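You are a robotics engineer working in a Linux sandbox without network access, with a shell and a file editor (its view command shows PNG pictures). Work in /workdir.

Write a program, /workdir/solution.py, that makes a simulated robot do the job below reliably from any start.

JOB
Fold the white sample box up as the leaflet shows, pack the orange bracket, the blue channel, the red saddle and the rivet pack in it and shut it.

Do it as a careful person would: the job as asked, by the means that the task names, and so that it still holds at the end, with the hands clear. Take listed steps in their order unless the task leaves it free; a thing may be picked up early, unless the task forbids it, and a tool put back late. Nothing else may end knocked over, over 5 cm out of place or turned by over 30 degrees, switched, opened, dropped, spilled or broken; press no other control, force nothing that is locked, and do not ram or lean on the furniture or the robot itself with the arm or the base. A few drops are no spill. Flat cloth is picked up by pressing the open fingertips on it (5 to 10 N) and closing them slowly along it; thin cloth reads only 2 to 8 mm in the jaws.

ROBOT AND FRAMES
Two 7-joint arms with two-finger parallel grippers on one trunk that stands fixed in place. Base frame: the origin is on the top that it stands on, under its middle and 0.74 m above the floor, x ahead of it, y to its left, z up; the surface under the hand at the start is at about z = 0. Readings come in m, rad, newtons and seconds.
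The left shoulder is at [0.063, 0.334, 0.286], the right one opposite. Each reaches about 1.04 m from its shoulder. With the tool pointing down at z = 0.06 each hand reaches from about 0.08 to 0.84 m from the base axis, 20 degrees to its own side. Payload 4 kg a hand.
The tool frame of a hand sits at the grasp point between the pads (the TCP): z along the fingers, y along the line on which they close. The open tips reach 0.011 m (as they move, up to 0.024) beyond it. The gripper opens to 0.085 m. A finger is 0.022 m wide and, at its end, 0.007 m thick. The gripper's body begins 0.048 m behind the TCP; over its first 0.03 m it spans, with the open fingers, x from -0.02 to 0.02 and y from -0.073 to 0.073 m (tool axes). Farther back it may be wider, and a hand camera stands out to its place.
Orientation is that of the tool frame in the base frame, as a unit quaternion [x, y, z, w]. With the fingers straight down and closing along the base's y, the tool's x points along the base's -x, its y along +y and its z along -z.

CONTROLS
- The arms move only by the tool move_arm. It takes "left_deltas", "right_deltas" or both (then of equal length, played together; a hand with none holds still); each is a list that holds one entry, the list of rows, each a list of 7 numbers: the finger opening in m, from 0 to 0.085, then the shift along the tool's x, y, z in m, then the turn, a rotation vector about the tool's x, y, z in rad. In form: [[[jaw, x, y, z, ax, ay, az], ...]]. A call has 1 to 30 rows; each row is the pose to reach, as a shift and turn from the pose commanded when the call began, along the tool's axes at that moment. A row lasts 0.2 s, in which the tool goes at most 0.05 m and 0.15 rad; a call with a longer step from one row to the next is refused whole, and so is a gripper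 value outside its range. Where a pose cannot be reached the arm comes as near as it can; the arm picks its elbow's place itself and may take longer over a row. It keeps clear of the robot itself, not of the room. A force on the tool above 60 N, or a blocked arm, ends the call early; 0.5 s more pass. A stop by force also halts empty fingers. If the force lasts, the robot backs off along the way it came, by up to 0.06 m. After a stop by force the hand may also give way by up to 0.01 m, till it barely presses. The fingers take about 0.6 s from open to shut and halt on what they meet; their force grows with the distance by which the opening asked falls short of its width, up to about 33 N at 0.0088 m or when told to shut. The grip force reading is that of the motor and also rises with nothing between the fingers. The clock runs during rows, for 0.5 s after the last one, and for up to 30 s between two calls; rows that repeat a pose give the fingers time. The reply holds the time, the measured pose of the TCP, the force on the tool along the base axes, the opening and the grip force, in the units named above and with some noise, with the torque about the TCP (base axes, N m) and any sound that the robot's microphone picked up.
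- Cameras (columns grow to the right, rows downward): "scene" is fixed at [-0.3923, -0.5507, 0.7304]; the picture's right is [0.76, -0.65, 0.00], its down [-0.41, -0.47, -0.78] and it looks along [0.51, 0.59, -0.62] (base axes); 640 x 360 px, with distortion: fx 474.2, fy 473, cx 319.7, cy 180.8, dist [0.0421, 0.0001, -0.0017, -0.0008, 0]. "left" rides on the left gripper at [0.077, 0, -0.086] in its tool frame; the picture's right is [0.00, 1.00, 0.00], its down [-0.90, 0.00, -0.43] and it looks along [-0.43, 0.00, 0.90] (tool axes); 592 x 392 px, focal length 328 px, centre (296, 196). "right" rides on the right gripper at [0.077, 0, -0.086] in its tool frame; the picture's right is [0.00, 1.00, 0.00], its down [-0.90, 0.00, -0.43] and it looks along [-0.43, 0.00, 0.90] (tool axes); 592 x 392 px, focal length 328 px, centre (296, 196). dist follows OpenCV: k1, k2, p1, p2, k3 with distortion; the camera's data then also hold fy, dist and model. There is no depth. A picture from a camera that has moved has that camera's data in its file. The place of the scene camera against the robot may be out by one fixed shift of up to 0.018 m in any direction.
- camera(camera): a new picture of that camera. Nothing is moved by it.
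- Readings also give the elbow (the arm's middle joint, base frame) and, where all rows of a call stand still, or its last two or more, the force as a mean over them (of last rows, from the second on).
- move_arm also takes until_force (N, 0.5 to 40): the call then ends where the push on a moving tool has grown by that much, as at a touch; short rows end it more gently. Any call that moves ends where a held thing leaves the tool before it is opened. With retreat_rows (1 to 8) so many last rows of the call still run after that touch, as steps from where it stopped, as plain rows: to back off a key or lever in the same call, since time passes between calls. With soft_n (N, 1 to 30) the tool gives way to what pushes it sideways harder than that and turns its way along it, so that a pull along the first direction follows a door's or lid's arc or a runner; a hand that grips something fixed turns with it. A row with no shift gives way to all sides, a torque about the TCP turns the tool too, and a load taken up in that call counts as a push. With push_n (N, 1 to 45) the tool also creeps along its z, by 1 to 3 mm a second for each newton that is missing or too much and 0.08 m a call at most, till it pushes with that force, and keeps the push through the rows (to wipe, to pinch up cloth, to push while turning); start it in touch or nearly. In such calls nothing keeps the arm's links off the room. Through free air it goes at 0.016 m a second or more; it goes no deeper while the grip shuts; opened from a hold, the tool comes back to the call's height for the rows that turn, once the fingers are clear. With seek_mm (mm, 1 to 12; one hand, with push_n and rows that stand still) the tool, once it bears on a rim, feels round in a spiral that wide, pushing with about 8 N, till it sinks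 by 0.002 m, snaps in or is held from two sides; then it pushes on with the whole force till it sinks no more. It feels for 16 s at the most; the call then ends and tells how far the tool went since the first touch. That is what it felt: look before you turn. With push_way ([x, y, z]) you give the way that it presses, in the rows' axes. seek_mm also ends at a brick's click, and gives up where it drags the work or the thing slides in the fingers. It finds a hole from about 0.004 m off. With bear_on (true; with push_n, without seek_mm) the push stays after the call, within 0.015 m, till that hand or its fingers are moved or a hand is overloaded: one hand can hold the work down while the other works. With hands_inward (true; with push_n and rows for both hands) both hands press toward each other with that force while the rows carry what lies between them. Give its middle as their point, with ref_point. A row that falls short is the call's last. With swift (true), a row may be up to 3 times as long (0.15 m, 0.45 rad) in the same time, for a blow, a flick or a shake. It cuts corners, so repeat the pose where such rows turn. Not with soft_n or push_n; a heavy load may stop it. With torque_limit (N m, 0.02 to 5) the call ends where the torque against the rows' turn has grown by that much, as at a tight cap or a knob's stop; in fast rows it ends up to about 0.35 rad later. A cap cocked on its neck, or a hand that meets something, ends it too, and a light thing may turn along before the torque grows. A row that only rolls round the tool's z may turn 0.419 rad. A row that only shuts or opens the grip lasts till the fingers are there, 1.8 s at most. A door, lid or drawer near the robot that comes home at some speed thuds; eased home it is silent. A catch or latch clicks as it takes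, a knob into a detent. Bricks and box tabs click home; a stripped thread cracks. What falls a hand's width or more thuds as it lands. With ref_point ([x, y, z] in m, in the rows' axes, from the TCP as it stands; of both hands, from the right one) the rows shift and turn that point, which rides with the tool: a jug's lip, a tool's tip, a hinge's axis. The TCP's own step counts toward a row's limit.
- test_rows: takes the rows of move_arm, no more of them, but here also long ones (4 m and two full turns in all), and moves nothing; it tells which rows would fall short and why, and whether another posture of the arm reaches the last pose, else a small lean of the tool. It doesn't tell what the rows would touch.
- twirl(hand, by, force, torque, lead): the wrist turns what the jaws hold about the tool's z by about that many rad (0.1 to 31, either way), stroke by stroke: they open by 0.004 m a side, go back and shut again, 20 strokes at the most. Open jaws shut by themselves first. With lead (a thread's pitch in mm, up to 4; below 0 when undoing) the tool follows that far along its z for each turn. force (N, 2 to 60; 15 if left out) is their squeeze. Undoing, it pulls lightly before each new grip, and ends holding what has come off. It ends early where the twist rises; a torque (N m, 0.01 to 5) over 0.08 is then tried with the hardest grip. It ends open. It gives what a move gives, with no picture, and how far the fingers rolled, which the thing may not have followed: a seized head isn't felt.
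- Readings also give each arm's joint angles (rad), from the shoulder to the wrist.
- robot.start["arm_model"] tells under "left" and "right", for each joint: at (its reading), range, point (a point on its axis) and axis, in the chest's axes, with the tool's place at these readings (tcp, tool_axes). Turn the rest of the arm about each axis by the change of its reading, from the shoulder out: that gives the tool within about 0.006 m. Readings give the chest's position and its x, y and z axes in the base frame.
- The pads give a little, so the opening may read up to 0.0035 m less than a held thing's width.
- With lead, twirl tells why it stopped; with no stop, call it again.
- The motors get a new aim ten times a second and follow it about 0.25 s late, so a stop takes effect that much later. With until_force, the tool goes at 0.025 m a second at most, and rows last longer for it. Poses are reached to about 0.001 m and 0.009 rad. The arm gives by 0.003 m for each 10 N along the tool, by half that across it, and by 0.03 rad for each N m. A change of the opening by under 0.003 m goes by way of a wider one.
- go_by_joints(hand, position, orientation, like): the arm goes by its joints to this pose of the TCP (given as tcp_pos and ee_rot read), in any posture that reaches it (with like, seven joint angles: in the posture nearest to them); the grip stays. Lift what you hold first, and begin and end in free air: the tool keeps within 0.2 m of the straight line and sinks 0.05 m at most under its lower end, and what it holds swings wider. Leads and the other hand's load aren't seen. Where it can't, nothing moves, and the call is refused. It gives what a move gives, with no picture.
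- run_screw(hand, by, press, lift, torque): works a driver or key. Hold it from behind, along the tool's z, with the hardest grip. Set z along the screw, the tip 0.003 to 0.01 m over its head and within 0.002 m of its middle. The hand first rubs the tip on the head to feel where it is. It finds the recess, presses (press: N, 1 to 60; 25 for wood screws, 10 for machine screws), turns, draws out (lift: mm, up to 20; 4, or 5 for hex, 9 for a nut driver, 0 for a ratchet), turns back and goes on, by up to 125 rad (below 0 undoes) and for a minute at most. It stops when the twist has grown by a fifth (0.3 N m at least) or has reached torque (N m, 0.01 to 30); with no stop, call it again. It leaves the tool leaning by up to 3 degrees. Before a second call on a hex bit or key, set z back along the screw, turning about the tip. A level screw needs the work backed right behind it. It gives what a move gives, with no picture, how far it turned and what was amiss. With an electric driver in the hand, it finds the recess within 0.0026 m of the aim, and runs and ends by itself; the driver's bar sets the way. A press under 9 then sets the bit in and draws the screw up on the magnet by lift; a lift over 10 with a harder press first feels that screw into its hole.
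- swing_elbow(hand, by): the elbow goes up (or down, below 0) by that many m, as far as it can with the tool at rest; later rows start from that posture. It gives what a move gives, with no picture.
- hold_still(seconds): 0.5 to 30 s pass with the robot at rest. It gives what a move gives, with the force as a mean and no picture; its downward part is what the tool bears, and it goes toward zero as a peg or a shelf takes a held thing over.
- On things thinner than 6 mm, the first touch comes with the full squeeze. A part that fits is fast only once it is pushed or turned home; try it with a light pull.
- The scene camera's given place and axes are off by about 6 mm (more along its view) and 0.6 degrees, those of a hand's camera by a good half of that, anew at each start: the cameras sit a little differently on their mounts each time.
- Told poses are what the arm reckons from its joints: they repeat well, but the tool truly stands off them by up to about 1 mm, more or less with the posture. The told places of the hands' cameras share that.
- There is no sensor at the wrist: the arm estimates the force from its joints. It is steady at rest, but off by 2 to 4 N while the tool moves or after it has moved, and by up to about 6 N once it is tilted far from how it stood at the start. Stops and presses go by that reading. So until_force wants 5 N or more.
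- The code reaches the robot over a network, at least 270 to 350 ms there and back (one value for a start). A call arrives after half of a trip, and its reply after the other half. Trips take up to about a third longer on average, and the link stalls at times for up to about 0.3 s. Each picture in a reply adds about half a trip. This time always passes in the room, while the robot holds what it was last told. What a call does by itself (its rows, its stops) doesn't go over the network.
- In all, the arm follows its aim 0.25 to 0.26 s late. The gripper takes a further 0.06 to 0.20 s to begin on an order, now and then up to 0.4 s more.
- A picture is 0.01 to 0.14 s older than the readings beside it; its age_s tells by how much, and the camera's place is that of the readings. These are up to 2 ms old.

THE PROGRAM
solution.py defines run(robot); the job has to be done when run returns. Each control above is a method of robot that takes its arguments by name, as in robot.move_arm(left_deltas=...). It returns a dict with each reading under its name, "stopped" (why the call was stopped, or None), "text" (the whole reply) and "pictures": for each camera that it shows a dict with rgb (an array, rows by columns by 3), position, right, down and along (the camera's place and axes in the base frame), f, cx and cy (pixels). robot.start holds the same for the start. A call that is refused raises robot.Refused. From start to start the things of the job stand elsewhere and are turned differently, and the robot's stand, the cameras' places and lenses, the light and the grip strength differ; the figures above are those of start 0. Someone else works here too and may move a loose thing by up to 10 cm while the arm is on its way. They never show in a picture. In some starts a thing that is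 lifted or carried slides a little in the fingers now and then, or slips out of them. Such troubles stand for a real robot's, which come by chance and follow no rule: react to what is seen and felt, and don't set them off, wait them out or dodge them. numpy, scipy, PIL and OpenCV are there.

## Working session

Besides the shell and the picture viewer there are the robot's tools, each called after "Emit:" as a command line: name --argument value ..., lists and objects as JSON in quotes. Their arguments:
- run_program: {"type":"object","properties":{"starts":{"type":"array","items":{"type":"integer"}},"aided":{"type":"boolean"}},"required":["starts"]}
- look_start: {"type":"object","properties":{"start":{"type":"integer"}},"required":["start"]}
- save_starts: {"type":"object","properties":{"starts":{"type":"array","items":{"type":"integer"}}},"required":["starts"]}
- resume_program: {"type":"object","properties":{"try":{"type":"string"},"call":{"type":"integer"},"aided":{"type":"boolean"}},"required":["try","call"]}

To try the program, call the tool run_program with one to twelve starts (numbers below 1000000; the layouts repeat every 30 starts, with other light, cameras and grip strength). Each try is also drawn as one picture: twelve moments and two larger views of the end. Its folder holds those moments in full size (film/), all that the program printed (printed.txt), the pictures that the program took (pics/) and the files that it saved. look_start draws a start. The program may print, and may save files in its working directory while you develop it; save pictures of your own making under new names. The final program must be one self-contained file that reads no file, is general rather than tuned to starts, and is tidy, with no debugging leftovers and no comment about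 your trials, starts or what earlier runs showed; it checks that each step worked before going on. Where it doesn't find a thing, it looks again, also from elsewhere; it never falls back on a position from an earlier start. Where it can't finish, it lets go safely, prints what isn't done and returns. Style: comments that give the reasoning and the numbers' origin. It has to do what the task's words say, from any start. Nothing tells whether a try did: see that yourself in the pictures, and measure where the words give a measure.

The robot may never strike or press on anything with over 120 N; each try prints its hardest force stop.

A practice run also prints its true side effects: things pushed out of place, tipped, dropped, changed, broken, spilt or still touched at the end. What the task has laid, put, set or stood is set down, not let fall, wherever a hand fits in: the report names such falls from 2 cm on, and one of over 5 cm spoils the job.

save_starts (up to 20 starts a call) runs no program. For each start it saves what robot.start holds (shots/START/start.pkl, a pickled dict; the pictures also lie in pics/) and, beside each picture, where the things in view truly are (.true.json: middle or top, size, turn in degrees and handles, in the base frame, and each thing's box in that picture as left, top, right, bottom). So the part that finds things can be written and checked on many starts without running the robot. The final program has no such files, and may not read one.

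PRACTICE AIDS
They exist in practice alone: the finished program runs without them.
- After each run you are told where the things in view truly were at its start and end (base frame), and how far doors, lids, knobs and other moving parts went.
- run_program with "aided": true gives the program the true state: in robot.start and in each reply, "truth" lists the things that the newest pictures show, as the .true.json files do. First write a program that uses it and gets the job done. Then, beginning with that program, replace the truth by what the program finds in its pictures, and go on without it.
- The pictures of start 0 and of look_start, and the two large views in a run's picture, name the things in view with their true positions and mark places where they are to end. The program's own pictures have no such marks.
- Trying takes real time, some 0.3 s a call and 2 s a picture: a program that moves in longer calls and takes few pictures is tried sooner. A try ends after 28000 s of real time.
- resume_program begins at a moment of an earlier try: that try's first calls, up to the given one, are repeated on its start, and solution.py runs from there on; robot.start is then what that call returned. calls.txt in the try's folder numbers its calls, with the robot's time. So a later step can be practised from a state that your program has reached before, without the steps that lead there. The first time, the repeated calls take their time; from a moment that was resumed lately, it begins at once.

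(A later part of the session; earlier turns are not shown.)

```bash
cd /workdir; cat dev/src/60_job.py; cat dev/dbg.py dev/t_full.py dev/last.sh
```

```text
# ---------------------------------------------------------------- the job

# Where the box is worked on, midway between the mast and the nearest that the leaflet stands:
# the tray with its front wall ahead, the lid lying to the left, and for packing with the lid ahead.
TRAY_PLACE, LID_PLACE, PACK_PLACE = on_table(0.21, 0, 180), on_table(0.23, -0.06, 90), on_table(0.25, 0, 0)
BACK_CREASE = PANELS["back wall"].crease
FRONT_CREASE = PANELS["front wall"].crease
FRONT = ("front wall", "wall top", "inner wall")


def placed(frame, stroke):
    return [(frame @ tool, jaw, pace) for tool, jaw, pace in stroke]


class Job(Bench):
    """The leaflet's steps."""

    home = station = TRAY_PLACE

    def make_room(self):
        """Clears a circle in which the flat blank can be turned, and pushes it there."""
        self.survey()
        station = self.stations(TRAY_PLACE)[0]
        self.clear_way(self.route(station) + [station @ turn(UP, degrees, MIDDLE[:3, 3]) for degrees in range(0, 360, 15)])
        self.settle(TRAY_PLACE)

    def settle(self, home):
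        """Moves the box to the free place nearest to home."""
        self.home, self.station = home, self.stations(home)[0]
        self.shift(self.station)

    def take_up(self, crease, works, helps, height=ABOVE, pairs=0.0):
        """Brings one hand above one of the works and the other above one of the helps, and gives the plan.

        Both are lists of strokes in a crease's frame, best first. Where the arms have too little
        room for them, the box is moved.
        """
        def plan_at(frame):
            return self.rig.plan_two(*(frame @ crease @ r for r in runs), liking)

        runs = [np.array([key_poses([row[0] for row in s], height) for s in strokes]) for strokes in (works, helps)]
        card = self.box.at(np.linalg.inv(crease)).balls()
        cramped = np.array([gap(moved(run[1], HAND_BALLS[1:]), card) < 0 for run in runs[1]])
        liking = np.linspace(0, -0.2, len(works))[:, None] + np.linspace(0, -0.1, len(helps)) - cramped + pairs
        for _ in range(5):
            if apart(self.box.frame, self.station) > 0.04:
                self.shift(self.station)
            plan = plan_at(self.box.frame)
            if plan.ease < 0.2:
                best = plan.ease + 0.15
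                for frame in self.stations(self.home)[:40]:
                    if best < 0.5 and (ease := plan_at(frame).ease) > best:
                        best, self.station = ease, frame
                self.shift(self.station)
                plan = plan_at(self.box.frame)
            if self.approach(plan):
                return plan
        raise Trouble("the box does not stay in its place")

    def stroke(self, hand, crease, stroke, **options):
        return self.rig.move(hand, placed(self.box.frame_for(hand) @ crease, stroke), **options)

    @contextlib.contextmanager
    def held(self, crease, works, holds, newtons=25, height=ABOVE):
        """One hand holds the box down while the other works; gives that hand and the number of its stroke."""
        plan = self.take_up(crease, works, holds, height)
        with attempt():
            self.rig.press(other(plan.hand), self.box.frame @ crease @ holds[plan.help][0][0], newtons)
        with attempt():
            yield plan.hand, plan.work
        self.rig.leave([plan.hand, other(plan.hand)], height)

    def lift_edge(self, hand, crease, axes, length, squeeze):
        """Raises a flat panel by friction on its edge, as the fingers are too blunt to get under it.

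        The arm gives about 0.5 mm for each newton, so a squeeze of 6 mm makes 12 N. How far it
        has given way also tells the edge's exact place.
        """
        self.stroke(hand, crease, [face(length + 6, 0, 6, axes, 2 * EASY), face(length + 5, 0, 1, axes, SLOW),
                                   face(length + 1, 0, 0.6, axes, SLOW), face(length, 0, -0.6, axes, SLOW),
                                   face(length - squeeze, 0, -0.4, axes, SLOW)])
        given = (self.rig.tool(hand) - self.rig.aim[hand])[:3, 3] @ (self.box.frame @ crease)[:3, 0] / MM
        radius = length - squeeze + np.clip(given - squeeze, -4, 4)
        self.stroke(hand, crease, [face(radius * cosd(a), 0, radius * sind(a) - 0.4, axes)
                                   for a in np.linspace(0, 53, int(radius / 3.7) + 2)]
                    + [face(length + 6, 0, 18, axes, EASY)])

    def raise_panel(self, name, length, over, least, holds, squeeze=6.0, newtons=25, height=ABOVE):
        """Folds a panel up from the table until it stays at the least angle or more."""
        crease = PANELS[name].crease
        moving = [n for n in PANELS if name in (n, PANELS[n].parent)]
        for _ in range(5):
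            self.rock(self.box.angles["back wall"])
            works = [fold_up(axes, length, over) for axes in EDGE_AXES]
            with self.held(crease, works, holds, newtons, height) as (hand, k):
                if self.box.angles[name] < 15:
                    self.lift_edge(hand, crease, EDGE_AXES[k], length, squeeze)
                self.stroke(hand, crease, works[k])
            # Folding a side that far presses its ears on the card beneath, which bends them back.
            self.see_box([{n: angle if n == name else -17 * (angle > 60) for n in moving}
                          for angle in range(0, 112, 3)])
            if self.box.angles[name] >= least:
                return
            if self.box.angles[name] < 15:
                squeeze, newtons = squeeze + 0.7, newtons + 3
            elif self.box.angles[name] > 60:
                over += 4
        raise Trouble(f"the {name} does not stay up")

    def raise_sides(self):
        for name in SIDES.values():
            self.raise_panel(name, WALL, 151, 79, holding(-110))

    def turn_ears_in(self):
        options = [(way, np.array(lean)) for lean in ((0, 0), (0, -9), (0, 9), (-6, -9), (-6, 9))
                   for way in (0, 180, 30, -30, 150, 210)]
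        for (s, end), name in EARS.items():
            side = SIDES[s]
            for over in (159, 162, 164, 165):
                works = [fold_ear(*option, -s * end, min(self.box.angles[name] - 20, 40), over) for option in options]
                with self.held(PANELS[side].crease, works, holding(-120, (0, 25, -25))) as (hand, k):
                    self.stroke(hand, PANELS[side].crease, works[k])
                self.see_box([{name: angle, side: self.box.angles[side]} for angle in range(-20, 120, 3)])
                if self.box.angles[name] > 78:
                    break
            else:
                raise Trouble(f"the {name} does not stay in")

    def see_front(self, walls, inners):
        """The wall top's crease bends less than the inner wall's: hardly at first, then by 0.43 of it."""
        self.see_box([dict(zip(FRONT, (wall, np.interp(inner, (0, 40, 64, 110), (0, 4, 27, 47)), inner)))
                      for wall in walls for inner in inners], from_above=True)

    def raise_front_wall(self):
        length = WALL + ROLL_TOP + INNER
        works = [[face(length + 6, 0, 15, axes)]
                 + [face(length * cosd(a) - 2, 0, length * sind(a) - 11, axes) for a in range(20, 61, 10)]
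                 + [face(19, 0, 69, axes)] + [face(0, 0, 72, axes)] * DWELL + [face(70, 0, 60, axes, EASY)]
                 for axes in EDGE_AXES]
        for squeeze in (6.6, 7.2, 6, 7.8, 6.6):
            with self.held(FRONT_CREASE, works, holding(-98), height=0.11) as (hand, k):
                if self.box.angles["front wall"] < 15:
                    self.lift_edge(hand, FRONT_CREASE, EDGE_AXES[k], length, squeeze)
                self.stroke(hand, FRONT_CREASE, works[k])
            self.see_front(range(0, 70, 2), range(0, 50, 8))
            if self.box.angles["front wall"] > 33:
                return
        raise Trouble("the front wall does not stay up")

    def roll_front_wall(self):
        for _ in range(8):
            if self.box.angles["inner wall"] < 25:
                works = [crimp(way, self.box.angles["front wall"]) for way in (90, -90)]
                with self.held(FRONT_CREASE, works, holding(-98), height=0.11) as (hand, k):
                    self.stroke(hand, FRONT_CREASE, works[k])
            elif self.lock_front_wall():
                self.box = self.box.folded(dict.fromkeys([*FRONT, *SIDES.values(), *EARS.values()], 89.5))
                self.see_box([{EARS[s, 1]: 88 for s in SIDES}])
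                return
            self.see_front(range(20, 95, 3), range(0, 120, 5))
        raise Trouble("the inner wall's tabs do not lock")

    def lock_front_wall(self):
        """Rolls the inner wall in and presses its tabs into their slots; tells whether both clicked."""
        def edge():
            place = np.linalg.inv(self.box.frame @ FRONT_CREASE) @ self.box.places["inner wall"]
            return apply(place, MM * np.array([-DEPTH / 2 - WALL - ROLL_TOP - INNER, 0, HALF]))[::2] / MM

        rig, clicks = self.rig, self.rig.clicks
        options = [(way, aside) for aside in (0, 6, -6) for way in (0, 180)]
        works = [roll_in(*option, edge()) for option in options]
        with self.held(FRONT_CREASE, works, holding(-102, leans=(30, 38)), 28, 0.11) as (hand, k):
            self.stroke(hand, FRONT_CREASE, roll_in(*options[k], edge()))
            helper, way = other(hand), options[k][0]
            side = np.sign(rig.arms[helper].shoulder @ (self.box.frame @ FRONT_CREASE)[:3, 1])
            # The rolling hand keeps the wall in and takes over the holding, to its own side.
            axes = hand_axes(way, (0, -6 * side))
            self.stroke(hand, FRONT_CREASE, [tip(-25, -20 * side, 7, axes), tip(-24, -20 * side, -3, axes, SLOW)])
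            rig.leave([helper], 0.13)
            pinches = [hand_axes(camera * side, (0, lean * side)) for lean in (24, 16) for camera in (90, -90)]
            frame = self.box.frame @ FRONT_CREASE
            runs = np.array([key_poses([frame @ middle(-6, 60 * side, 15, a, 36)[0]], 0.12) for a in pinches])
            ease, q, balls = rig.rate(helper, runs)
            room = gap(balls, rig.arms[hand].balls(rig.joints(hand))).min(1)
            k = np.minimum(ease, room / AMPLE).argmax()
            rig.jump(helper, runs[k, 0], q[k, 0])
            self.stroke(helper, FRONT_CREASE, [(hover(middle(-6, 60 * side, 15, pinches[k], 36)[0], 0.06), 0.036, EASY)]
                        + [middle(x, 60 * side, 15, pinches[k], jaw) for x, jaw in [(-6, 36), (-5, 20), (-4, 12)] + [(-3.5, 7)] * 4])
            # Pinched shut, the double wall has its tabs over the slots; they go in at about 40 N.
            self.stroke(hand, FRONT_CREASE, [tip(-27, -20 * side, 12, axes), tip(-30, -22 * side, 53, axes, EASY),
                                             tip(-10, -22 * side, 53, axes), tip(-10, -22 * side, 40, axes)])
            for z in (27, 24, 21, 19):
                if rig.force(hand)[2] < 44:
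                    self.stroke(hand, FRONT_CREASE, [tip(-10, -22 * side, z, axes, SLOW)])
            rig.leave([hand], 0.11)
        return rig.clicks >= clicks + 2

    def raise_back_wall(self):
        """Folds the back crease by lifting the tray, which leaves the lid on the table for the next step."""
        self.settle(LID_PLACE)
        works = [tip_up(axes) for axes in EDGE_AXES]
        crease = PANELS["base"].crease
        for _ in range(4):
            with self.held(crease, works, holding(-24, leans=(35, 42), asides=(0, -25, 25)), height=0.14) as (hand, k):
                self.stroke(hand, crease, works[k])
            self.see_box([{"base": tilt * up, "back wall": tilt} for up in (0, 1) for tilt in range(0, 66, 2)])
            if self.box.angles["back wall"] > 35:
                return
        raise Trouble("the back wall does not stay up")

    def rock(self, tilt):
        """Rocks the box about its back crease, on to its lid or, with no tilt, on to its base."""
        name, u = ("lid", 150) if tilt > 20 else ("wall top", -101.5)
        for _ in range(6):
            if abs(self.box.angles["base"] - tilt) < 10:
                return
            boxes = [self.box.at(np.eye(4)).folded({"base": t}) for t in np.linspace(self.box.angles["base"], tilt, 9)]
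            points = [apply(box.places[name], MM * np.array([u, 0, HALF])) / MM + 3 * UP for box in boxes]
            works = [[tip(*p, hand_axes(way), EASY) for p in [points[0] + 12 * UP, *points]] for way in (0, 180, 90, -90)]
            plan = self.rig.plan_one(self.box.frame @ [key_poses([row[0] for row in s], 0.15) for s in works])
            if self.approach(plan):
                with attempt():
                    self.stroke(plan.hand, np.eye(4), works[plan.work])
                self.rig.leave([plan.hand], 0.16)
                self.see_box([{"base": tilt}, {"base": self.box.angles["base"]}])
        raise Trouble("the box does not rock over")

    def turn_wings_and_flap_in(self):
        """The flap is left springy: its rubbing on the inner wall is what keeps the lid shut."""
        for name in WINGS.values():
            self.raise_panel(name, WING, 156, 87, holding(-110), height=0.14)
        holds = [[tip(-55, 42 * s, CARD, hand_axes(way * s, (lean, aside * s)))]
                 for lean, aside in ((-10, 30), (-15, 35)) for s in (1, -1) for way in (90, 120, 60)]
        self.raise_panel("flap", FLAP, 92, 36, holds, 7.5, 34, 0.14)
        self.rock(0)

    def pack(self):
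        self.settle(PACK_PLACE)
        for _ in range(24):
            loose = [name for name in PARTS if not self.inside(name)]
            if not loose:
                return
            if apart(self.box.frame, self.station) > 0.04:
                self.shift(self.station)
            name = loose[0]
            slot = self.box.frame @ pose((0.004, PARTS[name].slot, CARD * MM))
            if not self.move_part(name, [slot, slot @ turn(UP, 180)], 0.048):
                # No grip suits both ends of the way, so the part is first turned as it is to lie.
                if not self.set_aside(name, self.swept([self.box.frame]), self.parts[name][:3, 3] * [0, 0.8, 0] + [0.3, 0, 0],
                                      heading(slot) + np.array([0, 180, 45, -45, 135, -135])):
                    raise Trouble(f"the hands cannot get at the {name}")
            self.see_box()
        raise Trouble("the parts do not stay in the box")

    def shut_lid(self):
        self.settle(LID_PLACE)
        rig = self.rig
        lids = [(way, aside) for aside in (10, -10, 0) for way in (0, 15, -15)]
        flaps = [(180, aside) for aside in (10, -10, 0)]
        for _ in range(4):
            angles = self.box.angles
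            swings = [swing_lid(*option, angles["back wall"], angles["lid"]) for option in lids]
            bends = [bend_flap(*option, angles["flap"]) for option in flaps]
            holds = [tip(-121, 0, WALL - 1, hand_axes(way, (-22, aside))) for way, aside in flaps]
            plan = self.take_up(BACK_CREASE, [[s[0], s[-1]] + [lid_finger(90, lid, *option) for lid in (60, 68, 84)]
                                              for s, option in zip(swings, lids)],
                                [[hold, hold, s[1], s[-2], s[-1]] for hold, s in zip(holds, bends)], 0.17)
            hand, helper, lid = plan.hand, other(plan.hand), lids[plan.work]
            with attempt():
                rig.press(helper, self.box.frame @ BACK_CREASE @ holds[plan.help][0], 18)
                self.stroke(hand, BACK_CREASE, swings[plan.work])
                self.probe("swung")
                self.stroke(helper, BACK_CREASE, [(raised(holds[plan.help][0], 0.008), 0, EASY), bends[plan.help][0]])
                self.stroke(hand, BACK_CREASE, [lid_finger(90, 61, *lid, 1.5, SLOW)])
                self.probe("60")
                self.stroke(helper, BACK_CREASE, bends[plan.help])
                self.probe("bent")
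                self.stroke(hand, BACK_CREASE, [lid_finger(90, 72, *lid, 3, SLOW), lid_finger(90, 82, *lid, 5, SLOW)])
                self.probe("82")
                axes = hand_axes(180, (-6, flaps[plan.help][1]))
                self.stroke(helper, BACK_CREASE, [tip(-130, 0, 48, axes), tip(-128, 0, 70, axes, EASY)])
                self.probe("off")
                self.stroke(hand, BACK_CREASE, [lid_finger(90, 90, *lid, 3, SLOW)])
                self.probe("90")
            rig.leave([helper, hand], 0.17)
            self.see_box([{"back wall": back, "lid": lid, "flap": flap} for back in range(42, 95, 6)
                          for lid in range(0, 97, 6) for flap in ((90,) if lid > 80 else (46, 62))], from_above=True)
            if min(self.box.angles["back wall"], self.box.angles["lid"]) > 84:
                return
        raise Trouble("the lid does not stay shut")

    def let_go(self):
        """Opens what still grips, and takes both hands up and away from the box."""
        with attempt():
            self.rig.leave(HANDS, 0.17)
        with attempt():
            self.travel({hand: self.rig.rests[hand][0] for hand in HANDS})


def run(robot):
    job = Job(robot)
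    steps = [("making room", job.make_room), ("sides up", job.raise_sides), ("ears in", job.turn_ears_in),
             ("front wall up", job.raise_front_wall), ("front wall rolled in", job.roll_front_wall),
             ("back wall up", job.raise_back_wall), ("wings and flap in", job.turn_wings_and_flap_in),
             ("parts packed", job.pack), ("lid shut", job.shut_lid)]
    try:
        while steps:
            steps[0][1]()
            steps.pop(0)
        print("The box is folded, packed and shut.")
    except (Trouble, robot.Refused) as why:
        print(f"Stopped: {why}. Not done: {', '.join(name for name, _ in steps)}.")
    job.let_go()

# ---- dev only
import json,pickle,time as _time
_log=open('log.txt','w'); _log2=open('log2.txt','w')
def print(*a):
    a=[x.replace(', ',',') if isinstance(x,str) else x for x in a]
    _log.write(' '.join(str(np.round(x,4).tolist()) if isinstance(x,np.ndarray) else (f'{x:.4g}' if isinstance(x,float) else str(x)) for x in a)+'\n'); _log.flush()
SH={'left side':'LS','right side':'RS','left front ear':'LF','right front ear':'RF','left back ear':'LB','right back ear':'RB','front wall':'FW','wall top':'WT','inner wall':'IW','back wall':'BW','lid':'LID','lid flap':'FL','left lid wing':'LW','right lid wing':'RW'}
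TRUTH={}
class Spy:
    def __init__(s,r): s.r=r; s.start=r.start; s.Refused=r.Refused; s.n=0; s.pics=[]; s.last=None; s.lastmove=0
    def __getattr__(s,name):
        def f(**kw):
            s.n+=1
            r=getattr(s.r,name)(**kw)
            if name=='camera':
                s.pics.append((s.n,kw['camera'],r['pictures'][kw['camera']],r.get('truth'),getattr(s,'last',None)))
                if s.n==s.lastmove+1: TRUTH.clear()
                for t in r.get('truth') or []: TRUTH[t['name']]=t
            elif name!='test_rows':
                s.lastmove=s.n
                s.last={k:v for k,v in r.items() if k not in('pictures','text','truth')}
                ex=[l for l in r['text'].split('\n') if not l.startswith(('left_','right_','chest','time','stops so far')) and 'joints allow' not in l]
                if name=='go_by_joints':
                    d=np.abs(np.array(kw['like'])-r[kw['hand']+'_joint angles']).max()
                    if d>0.3: print('   POSTURE',kw['hand'],np.round(kw['like'],2),r[kw['hand']+'_joint angles'])
                if ex: print(f'   [{s.n+BASE[0]} {name}]',' / '.join(ex)[:400])
            return r
        return f
def state(robot,tag='',cams=('scene',)):
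    T={}
    for cam in cams:
        r=robot.camera(camera=cam); T.update({t['name']:t for t in r['truth']})
    b=T.get('white sample box',{})
    print(f'#{robot.n}',tag,'|',','.join(str(round(x*1000)) for x in b.get('centre',[])),b.get('yaw'),b.get('tilt'),' '.join(f"{v}={T['white sample box '+k]['now']:.0f}" for k,v in SH.items() if 'white sample box '+k in T and abs(T['white sample box '+k]['now'])>0.9))
    return T
def rep(g,tag,hands=HANDS):
    print('  ',tag,*[f"{h[0]} e={((g.tool(h)-g.aim[h])[:3,3]*1000).round(1).tolist()} F={g.force(h).tolist()} w={g.width(h)}" for h in hands])
def run(robot):
    robot=Spy(robot)
    if 'arm_model' not in robot.start: robot.start['arm_model']=ARM_MODEL
    for t in robot.start.get('truth') or []: TRUTH[t['name']]=t
    try: test(robot)
    except Exception:
        import traceback; print(''.join(l for l in traceback.format_exc().splitlines(True) if l.strip(' ~^\n') and not l.startswith('    '))[-500:])
    finally: pickle.dump(robot.pics,open('pics.pkl','wb'))
ARM_MODEL={'left': {'at': [0.62308, 0.49323, -0.02653, 1.39015, 0.01326, 1.25873, 2.49111], 'range': [[-3.05433, 3.05433], [-2.19911, 2.19911], [-3.05433, 3.05433], [0.03491, 2.53073], [-3.05433, 3.05433], [-2.04204, 2.04204], [-3.05433, 3.05433]], 'point': [[0.06, 0.33, -0.1283], [0.0631, 0.3344, 0.0], [0.1477, 0.2814, 0.1853], [0.2248, 0.2182, 0.3707], [0.3788, 0.093, 0.3068], [0.4589, 0.0318, 0.2742], [0.4587, 0.0317, 0.1068]], 'axis': [[0.0, 0.0, -1.0], [0.5836, 0.812, 0.0], [0.3844, -0.2763, 0.8808], [0.6024, 0.7981, -0.0126], [0.7572, -0.5764, -0.3072], [0.6057, 0.7957, 0.0001], [-0.0001, 0.0003, -1.0]], 'slides': [False, False, False, False, False, False, False], 'tcp': [0.4587, 0.0317, -0.0353], 'tool_axes': [[-1.0, 0.0002, 0.0001], [0.0002, 1.0, 0.0003], [-0.0001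, 0.0003, -1.0]]}, 'right': {'at': [-0.88244, 0.7477, -1.61111, 1.72892, 0.75136, 1.48248, 2.31588], 'range': [[-3.05433, 3.05433], [-2.19911, 2.19911], [-3.05433, 3.05433], [0.03491, 2.53073], [-3.05433, 3.05433], [-2.04204, 2.04204], [-3.05433, 3.05433]], 'point': [[0.06, -0.33, -0.1283], [0.0558, -0.3334, 0.0], [0.1418, -0.4479, 0.1543], [0.2295, -0.555, 0.3129], [0.3671, -0.3989, 0.2988], [0.4386, -0.3213, 0.2894], [0.4385, -0.3213, 0.1219]], 'axis': [[0.0, 0.0, 1.0], [0.7723, 0.6353, 0.0], [-0.432, 0.5251, -0.7332], [-0.4965, 0.5402, 0.6794], [-0.6754, -0.7321, 0.0885], [-0.735, 0.6781, -0.0007], [-0.0003, 0.0007, 1.0]], 'slides': [False, False, False, False, False, False, False], 'tcp': [0.4385, -0.3214, -0.0201], 'tool_axes': [[-1.0, 0.0, -0.0003], [0.0, 1.0, -0.0007], [0.0003, -0.0007, -1.0]]}}
PIVOTS={'':('centre',0,0),' back wall':('pivot',59,0),' front wall':('pivot',-59,0),' left side':('pivot',0,96.5),' right side':('pivot',0,-96.5)}
def true_box(T):
    A=[];B=[]
    for k,(f,u,v) in PIVOTS.items():
        if 'white sample box'+k in T: A.append([u/1000,v/1000]); B.append(T['white sample box'+k][f][:2])
    A=np.array(A);B=np.array(B); a,b=A-A.mean(0),B-B.mean(0)
    t=np.degrees(np.arctan2((a[:,0]*b[:,1]-a[:,1]*b[:,0]).sum(),(a*b).sum())) if len(A)>2 else T['white sample box']['yaw']+90
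    F=on_table(0,0,t); F[:2,3]=B.mean(0)-F[:2,:2]@A.mean(0); return F
def xyh(F): return ','.join(f'{v:.0f}' for v in (F[0,3]*1000,F[1,3]*1000,heading(F)))
AB={n:SH[n.replace('flap','lid flap').replace(' wing',' lid wing')] for n in PANELS if n!='base' and 'tab' not in n}
TN={n:'white sample box '+n.replace('flap','lid flap').replace(' wing',' lid wing') for n in AB}
SHARE=[0]; _fit=fit_box
def fit_box(*a,**k):
    r=_fit(*a,**k); r[0].share=r[1]; return r
def box_error(box):
    A=[];Q=[]
    for n in ('back wall','front wall','left side','right side'):
        if TN[n] in TRUTH and 'pivot' in TRUTH[TN[n]]: A.append(apply(box.places['base'],PANELS[n].crease[:3,3]+UP*HALF*MM)); Q.append(TRUTH[TN[n]]['pivot'])
    if len(A)<2: return ''
    A=np.array(A)[:,:2];Q=np.array(Q)[:,:2]; a,b=Q-Q.mean(0),A-A.mean(0); e=(A-Q).mean(0)@box.frame[:2,:2]*1000
    return f"e{e[0]:+.1f}{e[1]:+.1f}{np.degrees(np.arctan2((a[:,0]*b[:,1]-a[:,1]*b[:,0]).sum(),(a*b).sum())):+.1f}"
_dij=dijkstra
def dijkstra(*a,**k):
    r=_dij(*a,**k)
    if r[0][0]>28: print(f'   TRAVEL cost {r[0][0]:.0f}')
    return r
STATES={}; SHOWN={}
def watch(B,robot):
    def tag(): return f"#{robot.n+BASE[0]} t{B.rig.now['time']:.0f}"
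    def hook(obj,name,after):
        f=getattr(obj,name)
        def g(*a,**k):
            r=f(*a,**k); after(r,*a); return r
        setattr(obj,name,g)
    def save():
        STATES[robot.n+BASE[0]]=dict(frame=B.box.frame,angles=dict(B.box.angles),station=B.station,home=B.home,parts=dict(B.parts),mounts=dict(B.rig.mounts),aim=dict(B.rig.aim),jaw=dict(B.rig.jaw),call=robot.lastmove+BASE[0])
        pickle.dump((STATES,B.ground.__dict__),open('states.pkl','wb'))
    def boxlog(r,*a):
        out=[]
        for n,s in AB.items():
            v=(round(B.box.angles[n]),round(TRUTH.get(TN[n],{}).get('now',SHOWN.get(n,(0,0))[1])))
            if max(abs(np.subtract(v,SHOWN.get(n,(0,0)))))>1: out.append(f'{s}={v[0]}/{v[1]}'); SHOWN[n]=v
        print(tag(),'box' if r is not False else 'BOX SOUGHT',xyh(B.box.frame),f's{B.box.share:.2f}'+(f" tilt{B.box.angles['base']:.0f}" if abs(B.box.angles['base'])>1 else ''),box_error(B.box),*out); save()
    def partlog(r,name,*a):
        F=B.parts[name]; t=TRUTH.get(name)
        print(tag(),name[:3] if r else name[:3]+' SOUGHT',xyh(F),f"e{((F[:2,3]-t['centre'][:2])*1000).round().astype(int).tolist()} {wrap(heading(F)-t['yaw']-90*('red' in name),360 if 'or' in name else 180):.0f} {'TILT %d'%t['tilt'] if t['tilt'] else ''}" if t else ''); save()
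    hook(B,'see_box',boxlog); hook(B,'survey',boxlog); hook(B,'see_part',partlog); B.boxlog=boxlog
    hook(B.rig,'press',lambda r,h,t,n:abs(B.rig.force(h)[2]-n)>6 and print('   press',h[0],n,B.rig.force(h)))
    hook(B,'holds',lambda r,h,w:r or print('   holds',r,w,B.rig.width(h)))
    def probe(t):
        T={}
        for c in HANDS: T.update({x['name']:x for x in robot.camera(camera=c).get('truth') or []})
        R=B.box.frame[:3,:3]; c=T.get('white sample box')
        print(f'  ({robot.lastmove+BASE[0]})',t,*[f"{AB[n]}={T[TN[n]]['now']:.0f}" for n in PROBE if TN[n] in T],c and (apply(np.linalg.inv(B.box.frame),c['centre'])*1000).round(),*[f"{h[0]} e{((B.rig.tool(h)-B.rig.aim[h])[:3,3]@R*1000).round(1).tolist()} F{(B.rig.force(h)@R).round().astype(int).tolist()}" for h in HANDS])
    B.probe=probe
    def strokelog(r,h,crease,stroke):
        R=(B.box.frame@crease)[:3,:3]
        _log2.write(f"{tag()} {h[0]} n{len(stroke)} e{((B.rig.tool(h)-B.rig.aim[h])[:3,3]@R*1000).round(1).tolist()} F{(B.rig.force(h)@R).round(1).tolist()} other F{(B.rig.force(other(h))@R).round(1).tolist()} split{(B.box.split@R*1000*SIDE[h]).round(1)[:2]}\n"); _log2.flush()
    hook(B,'stroke',strokelog)
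    _p=B.rig.travel
    def travel(goals,floor):
        p=next((p for p in PLANS[::-1] if p.goals is goals),None)
        if p and p.ease<0.6: print(f'   plan {p.hand[0]} ease {p.ease:.2f} w{p.work} h{p.help}')
        _p(goals,floor)
    B.rig.travel=travel
    for n in ('plan_one','plan_two'): hook(B.rig,n,lambda r,*a:PLANS.append(r))
PROBE=['back wall','lid','flap','left wing','right wing']; PLANS=[]; BASE=[0]
def steps(B):
    return [('SURVEY',B.make_room),('SIDES',B.raise_sides),('EARS',B.turn_ears_in),('FRONT',B.raise_front_wall),('ROLL',B.roll_front_wall),
     ('BACK',B.raise_back_wall),('WINGS',B.turn_wings_and_flap_in),('PACK',B.pack),('SHUT',B.shut_lid)]
def go(robot,a='SURVEY',b='SHUT',skip=()):
    B=Job(robot)
    if a!='SURVEY': restore(B)
    watch(B,robot); S=steps(B); N=[s[0] for s in S]
    try:
        for n,f in S[N.index(a):N.index(b)+1]:
            if n not in skip: print(n); f()
        print('END')
    except Trouble as why: print('FAILED',why)
    if b=='SHUT': B.let_go()
    return B
def test(robot): go(robot)
#!/bin/bash
date; n=$(ls /workdir/runs | tail -1 | cut -d_ -f1); for d in /workdir/runs/${n}_*; do echo "== $(basename $d)"; if [ -n "$1" ]; then grep -E "$1" $d/log.txt; else cat $d/log.txt; fi; done
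```

```bash
cd /workdir; cat runs/066_start5/log.txt; echo; echo == 2; cat runs/066_start2/log.txt; tail -5 runs/066_start2/calls.txt | cut -c1-400; ls runs/066_start2 runs/066_start2/film; cat runs/066_start2/printed.txt
```

```text
SURVEY
#26 t95 blu 308,235,-74 e[0,-1] 2 
#26 t95 ora 4,186,40 e[0,0] -1 
#26 t95 riv 220,214,14 e[-1,2] 0 
#26 t95 red 159,-335,111 e[1,1] 0 
#26 t95 box 127,-3,-5 s0.98 e-0.1+1.3+0.2
#29 t112 ora 4,186,41 e[0,0] 0 
#38 t132 ora 180,292,110 e[0,0] -0 
#43 t147 riv 222,212,-167 e[1,0] -1 
#52 t166 riv 277,324,-166 e[1,1] -1 
#57 t182 box 127,-4,-4 s0.99 e-0.6+0.6+0.3
#62 t194 box 136,15,-35 s0.99 e-1.2-0.3+0.3
#66 t207 box 136,14,-35 s0.97 e-0.8-0.4+0.4
#71 t219 box 131,23,-62 s0.96 e-1.4-0.2+0.5
#75 t235 box 133,24,-62 s0.98 e-1.3+1.1+0.4
#80 t247 box 132,-13,-75 s0.99 e-1.1+0.6+0.0
#84 t258 box 132,-12,-75 s0.96 e-1.4+0.8+0.1
#89 t269 box 109,-38,-84 s0.98 e-1.4+0.5-0.1
#94 t285 box 109,-39,-84 s0.96 e-0.0+0.7+0.1
#99 t297 box 145,-16,-112 s0.92 e+0.3-0.1+0.0
#103 t310 box 145,-15,-112 s0.96 e-0.9-0.3+0.1
#108 t321 box 134,-15,-125 s0.96 e-1.0-0.3+0.4
#112 t332 box 134,-15,-125 s0.93 e-1.2-0.6+0.3
#117 t344 box 151,3,-146 s0.94 e-0.7-0.7+0.4
#121 t358 box 151,4,-146 s0.99 e-0.3-1.2+0.3
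#126 t368 box 181,4,-165 s0.98 e+0.3-0.8+0.4
#130 t388 box 181,4,-165 s0.98 e-0.2-0.6+0.3
#135 t396 box 196,0,-173 s0.98 e-0.8-0.5+0.2
#139 t402 box 196,-0,-173 s0.99 e-0.8-0.4+0.2
#144 t410 box 203,-3,-177 s0.99 e-0.2-0.4+0.1
#148 t426 box 202,-3,-177 s0.97 e+1.1-0.4-0.2
#153 t433 box 209,-2,-180 s0.94 e+1.2-0.3+0.0
SIDES
#157 t442 box 210,-3,-180 s0.97 e+0.3+0.4+0.0
#167 t470 box 210,-2,180 s0.96 e+0.4+0.1+0.1 LS=82/83 LB=-18/-18 LF=-18/-18
#171 t480 box 210,-0,-180 s0.92 e-0.0-1.4+0.2
#182 t510 box 210,-3,-180 s0.93 e+0.2-1.0+0.2 RS=82/83 RB=-17/-17 RF=-17/-17
EARS
   plan r ease 0.40 w27 h66
#186 t527 box 210,-3,-180 s0.92 e+0.2-0.5+0.4
#195 t552 box 210,-3,-180 s0.93 e-0.0-0.5+0.2 LB=85/86
#199 t567 box 211,-4,180 s0.90 e-0.6+0.2-0.0
#208 t592 box 211,-3,-180 s0.95 e-0.3+0.5+0.0 LS=84/84 LF=85/84
   plan l ease 0.49 w21 h78
#212 t600 box 210,-1,-180 s0.95 e-0.2-0.9+0.0
#221 t624 box 211,-3,-180 s0.92 e-0.6-0.7+0.1 RB=90/89
#225 t632 box 211,-3,-180 s0.94 e-0.6-0.2+0.2
#234 t658 box 211,-2,-180 s0.95 e-0.6-0.3+0.2 RF=89/88
FRONT
   plan l ease 0.47 w1 h1
#238 t680 box 210,-2,-180 s0.93 e-0.1-0.5+0.4
#252 t728 box 210,-2,-180 s0.90 e-0.4-0.9+0.3 FW=46/46
ROLL
   plan r ease 0.55 w0 h20
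#257 t748 box 210,-2,-180 s0.84 e-1.1-0.7+0.0
#272 t786 box 209,-3,180 s0.92 e-0.5-0.2+0.0 FW=34/36 WT=9/3 IW=39/41
   plan r ease 0.22 w0 h5
#277 t812 box 209,-3,180 s0.94 e+0.1-0.7-0.0
   [289 move_arm] heard: click,click
#296 t858 box 211,-3,-180 s0.91 e-1.6-0.3+0.1 FW=90/89 WT=90/87 IW=90/92 LS=90/89 RS=90/89 LF=90/90 RB=85/89 RF=90/90
BACK
#301 t878 box 210,-2,180 s0.86 e-0.7-1.5+0.1
#309 t895 box 230,-60,90 s0.86 e+0.4-0.1+0.2
#314 t912 box 230,-60,90 s0.93 e+0.0-0.2+0.3
#323 t940 box 229,-60,90 s0.91 tilt43 e-0.0+0.2+0.2 BW=45/0
WINGS
#327 t959 box 228,-60,90 s0.86 tilt43 e-0.2+1.6-0.7
#337 t988 box 228,-60,90 s0.85 tilt43  LW=89/89
#340 t994 box 228,-60,90 s0.89 tilt43 e-0.4+1.1-0.4 BW=45/45
#348 t1006 box 189,-59,90 s0.87 tilt43 e-0.6+0.9-0.4
   plan l ease 0.52 w0 h21
#353 t1016 box 190,-59,90 s0.88 tilt43 e-0.3-0.3-0.2
#365 t1047 box 190,-59,90 s0.89 tilt43  RW=89/90
#370 t1064 box 190,-60,90 s0.91 tilt43 e-0.8-0.5-0.1
#378 t1075 box 210,-61,90 s0.90 tilt43 e-0.6+0.3-0.5
   plan l ease 0.57 w4 h4
#383 t1085 box 209,-58,90 s0.82 tilt43 e+1.2+1.0-0.9
#393 t1108 box 213,-61,91 s0.87 tilt43 e-0.1+0.5-0.2 FL=1/12
   plan l ease 0.52 w4 h4
#397 t1112 box 212,-61,91 s0.82 tilt43 e-0.2+1.0-0.3
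#407 t1134 box 214,-62,92 s0.85 tilt43 e+0.3+0.2-0.2 FL=35/40
   plan l ease 0.50 w4 h4
#411 t1138 box 214,-62,92 s0.81 tilt43 e+0.5+0.2-0.2
#420 t1158 box 214,-62,92 s0.87 tilt43 e+0.4+0.9-0.1
   plan l ease 0.49 w4 h4
#424 t1162 box 214,-62,92 s0.81 tilt43 e+0.7+1.0-0.1
#433 t1182 box 214,-62,92 s0.87 tilt43 e+0.3+0.7-0.6 FL=37/42
#436 t1190 box 216,-61,92 s0.72 tilt43 e+1.1-0.6-0.0
#440 t1198 box 216,-63,92 s0.85 tilt2 e-1.6-0.6-0.0
PACK
#443 t1202 box 217,-63,92 s0.87 tilt2 e-2.3-1.9+0.0 BW=45/43
#451 t1218 box 252,2,-1 s0.82 tilt2 e-0.7+1.1-0.6
#456 t1236 blu 309,236,-75 e[1,0] 1 
#465 t1256 blu 255,-22,179 e[0,0] 0 
#467 t1256 box 253,1,-0 s0.79 tilt2 e-0.2+0.8+0.1
#471 t1266 ora 180,292,110 e[0,0] 0 
#480 t1285 ora 258,62,180 e[1,0] 1 
#482 t1285 box 252,2,-1 s0.87 tilt2 e-0.4+1.5-0.3
#487 t1304 riv 277,324,15 e[1,1] -0 
#496 t1326 riv 257,20,-1 e[0,0] -1 
#498 t1326 box 252,2,-0 s0.78 tilt2 e-0.4+1.6+0.2
#505 t1348 red 158,-334,111 e[0,2] -0 
#514 t1368 red 257,-64,-21 e[1,-2] -21 
#516 t1368 box 251,1,1 s0.69 e-1.5+0.8+1.4
#520 t1384 red 255,-59,180 e[-1,3] -0 
#522 t1384 box 251,2,0 s0.79 e-2.2+1.7+0.3
SHUT
#526 t1395 box 251,1,0 s0.76 e-1.6+0.2+0.3
#534 t1410 box 231,-59,90 s0.76 e+0.1-0.8-0.0
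   plan l ease 0.22 w0 h1
#539 t1423 box 231,-54,90 s0.72 e+4.7-0.5-0.0
  (543) swung BW=91 LID=46 FL=42 LW=89 [-5.0, 1.0, 2.0] l e[-0.5,0.3,1.0] F[3,-3,6] r e[-1.0,-0.7,5.5] F[-2,-1,22]
  (547) 60 BW=91 LID=58 FL=42 LW=89 [-5.0, 1.0, 2.0] l e[-0.9,0.1,1.0] F[2,-3,6] r e[-0.1,-0.1,0.2] F[1,0,2]
  (550) bent BW=84 LID=67 FL=89 LW=89 [-5.0, 1.0, 2.0] l e[0.6,0.0,0.4] F[2,-3,2] r e[-0.6,0.0,1.5] F[-1,1,6]
  (553) 82 BW=86 LID=85 FL=103 LW=89 [-5.0, 1.0, 1.0] l e[0.8,0.0,4.6] F[5,-2,15] r e[-1.5,-0.1,0.9] F[-3,0,4]
  (556) off BW=86 LID=89 FL=89 LW=89 RW=90 [-5.0, 1.0, 2.0] l e[-0.0,-0.3,1.8] F[2,-3,7] r e[-0.6,0.4,-0.1] F[0,0,0]
  (559) 90 BW=87 LID=93 FL=86 LW=89 RW=89 [-5.0, 1.0, 2.0] l e[-0.1,-0.4,2.6] F[3,-5,7] r e[-0.6,0.4,-0.1] F[0,1,1]
#569 t1477 box 231,-55,90 s0.79 e+4.2-1.3-0.0 BW=95/87 LID=80/94 FL=69/86
   plan l ease 0.28 w0 h1
#573 t1498 box 230,-57,90 s0.88 e+1.7+0.0+0.1 LB=84/89
  (576) swung BW=87 LID=93 FL=86 LW=89 [-2.0, -0.0, 2.0] l e[-0.3,0.6,0.3] F[0,-1,0] r e[-0.8,-0.2,4.3] F[-2,-1,15]
  (580) 60 BW=87 LID=93 FL=86 LW=89 [-2.0, -0.0, 2.0] l e[0.4,-0.2,-0.3] F[2,-2,2] r e[-0.7,0.1,0.1] F[1,1,2]
  (583) bent BW=87 LID=93 FL=86 LW=89 [-2.0, -0.0, 2.0] l e[0.5,-0.2,-0.1] F[2,-2,1] r e[-0.1,-0.2,1.2] F[2,2,5]
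  (586) 82 BW=87 LID=93 FL=86 LW=89 [-2.0, -0.0, 2.0] l e[0.3,-0.1,0.5] F[1,-2,3] r e[-0.0,-0.2,1.1] F[0,3,5]
  (589) off BW=87 LID=93 FL=86 LW=89 RW=89 [-2.0, -0.0, 2.0] l e[0.3,-0.1,0.4] F[1,-3,3] r e[-0.4,-0.0,-0.2] F[0,1,0]
  (592) 90 BW=87 LID=94 FL=86 LW=89 [-2.0, -0.0, 2.0] l e[-0.0,-0.1,1.8] F[2,-1,6] r e[-0.4,-0.1,-0.1] F[1,0,-1]
#602 t1545 box 230,-58,90 s0.77 e+1.0+0.2-0.1 BW=84/87 LID=102/94 FL=90/85
END

== 2
SURVEY
#26 t84 blu 113,237,168 e[0,2] -1 
#26 t84 ora 210,190,-135 e[0,0] 1 
#26 t84 riv 314,190,74 e[1,0] 1 
#26 t84 red 58,-198,34 e[1,0] -1 
#26 t84 box 146,4,-9 s0.98 e+0.6+0.2+0.1
#30 t101 red 57,-197,34 e[0,1] -1 
#39 t120 red 180,-284,34 e[0,2] -0 
   POSTURE left [-0.46, 0.19, -0.0, 1.11, -0.06, 1.71, 0.45] [0.358, 0.653, 0.141, 0.934, -0.044, 1.838, -0.735]
   [41 go_by_joints] the left forearm leant on something,up to 50 N / hardest press of base,trunk or arm so far: 34 N / stopped (left hand): the arm was blocked (forearm on something outside); the commanded pose is now the measured one
FAILED stopped (left hand): the arm was blocked (forearm on something outside); the commanded pose is now the measured one
   [42 move_arm] the left forearm leant on something,up to 7 N / hardest press of base,trunk or arm so far: 34 N
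   [43 move_arm] the left forearm leant on something,up to 7 N / hardest press of base,trunk or arm so far: 34 N
   [44 go_by_joints] the left forearm leant on something,up to 7 N / hardest press of base,trunk or arm so far: 34 N
   [45 go_by_joints] hardest press of base,trunk or arm so far: 34 N
41 127.1 s go_by_joints
42 128.1 s move_arm
43 129.1 s move_arm
44 133.9 s go_by_joints
45 136.9 s go_by_joints
runs/066_start2:
calls.txt
film
film.png
log.txt
log2.txt
pics
pics.pkl
printed.txt
solution.py
states.pkl

runs/066_start2/film:
00_0s.png
01_20s.png
02_25s.png
03_42s.png
04_53s.png
05_61s.png
06_74s.png
07_80s.png
08_99s.png
09_115s.png
10_123s.png
11_137s.png
```

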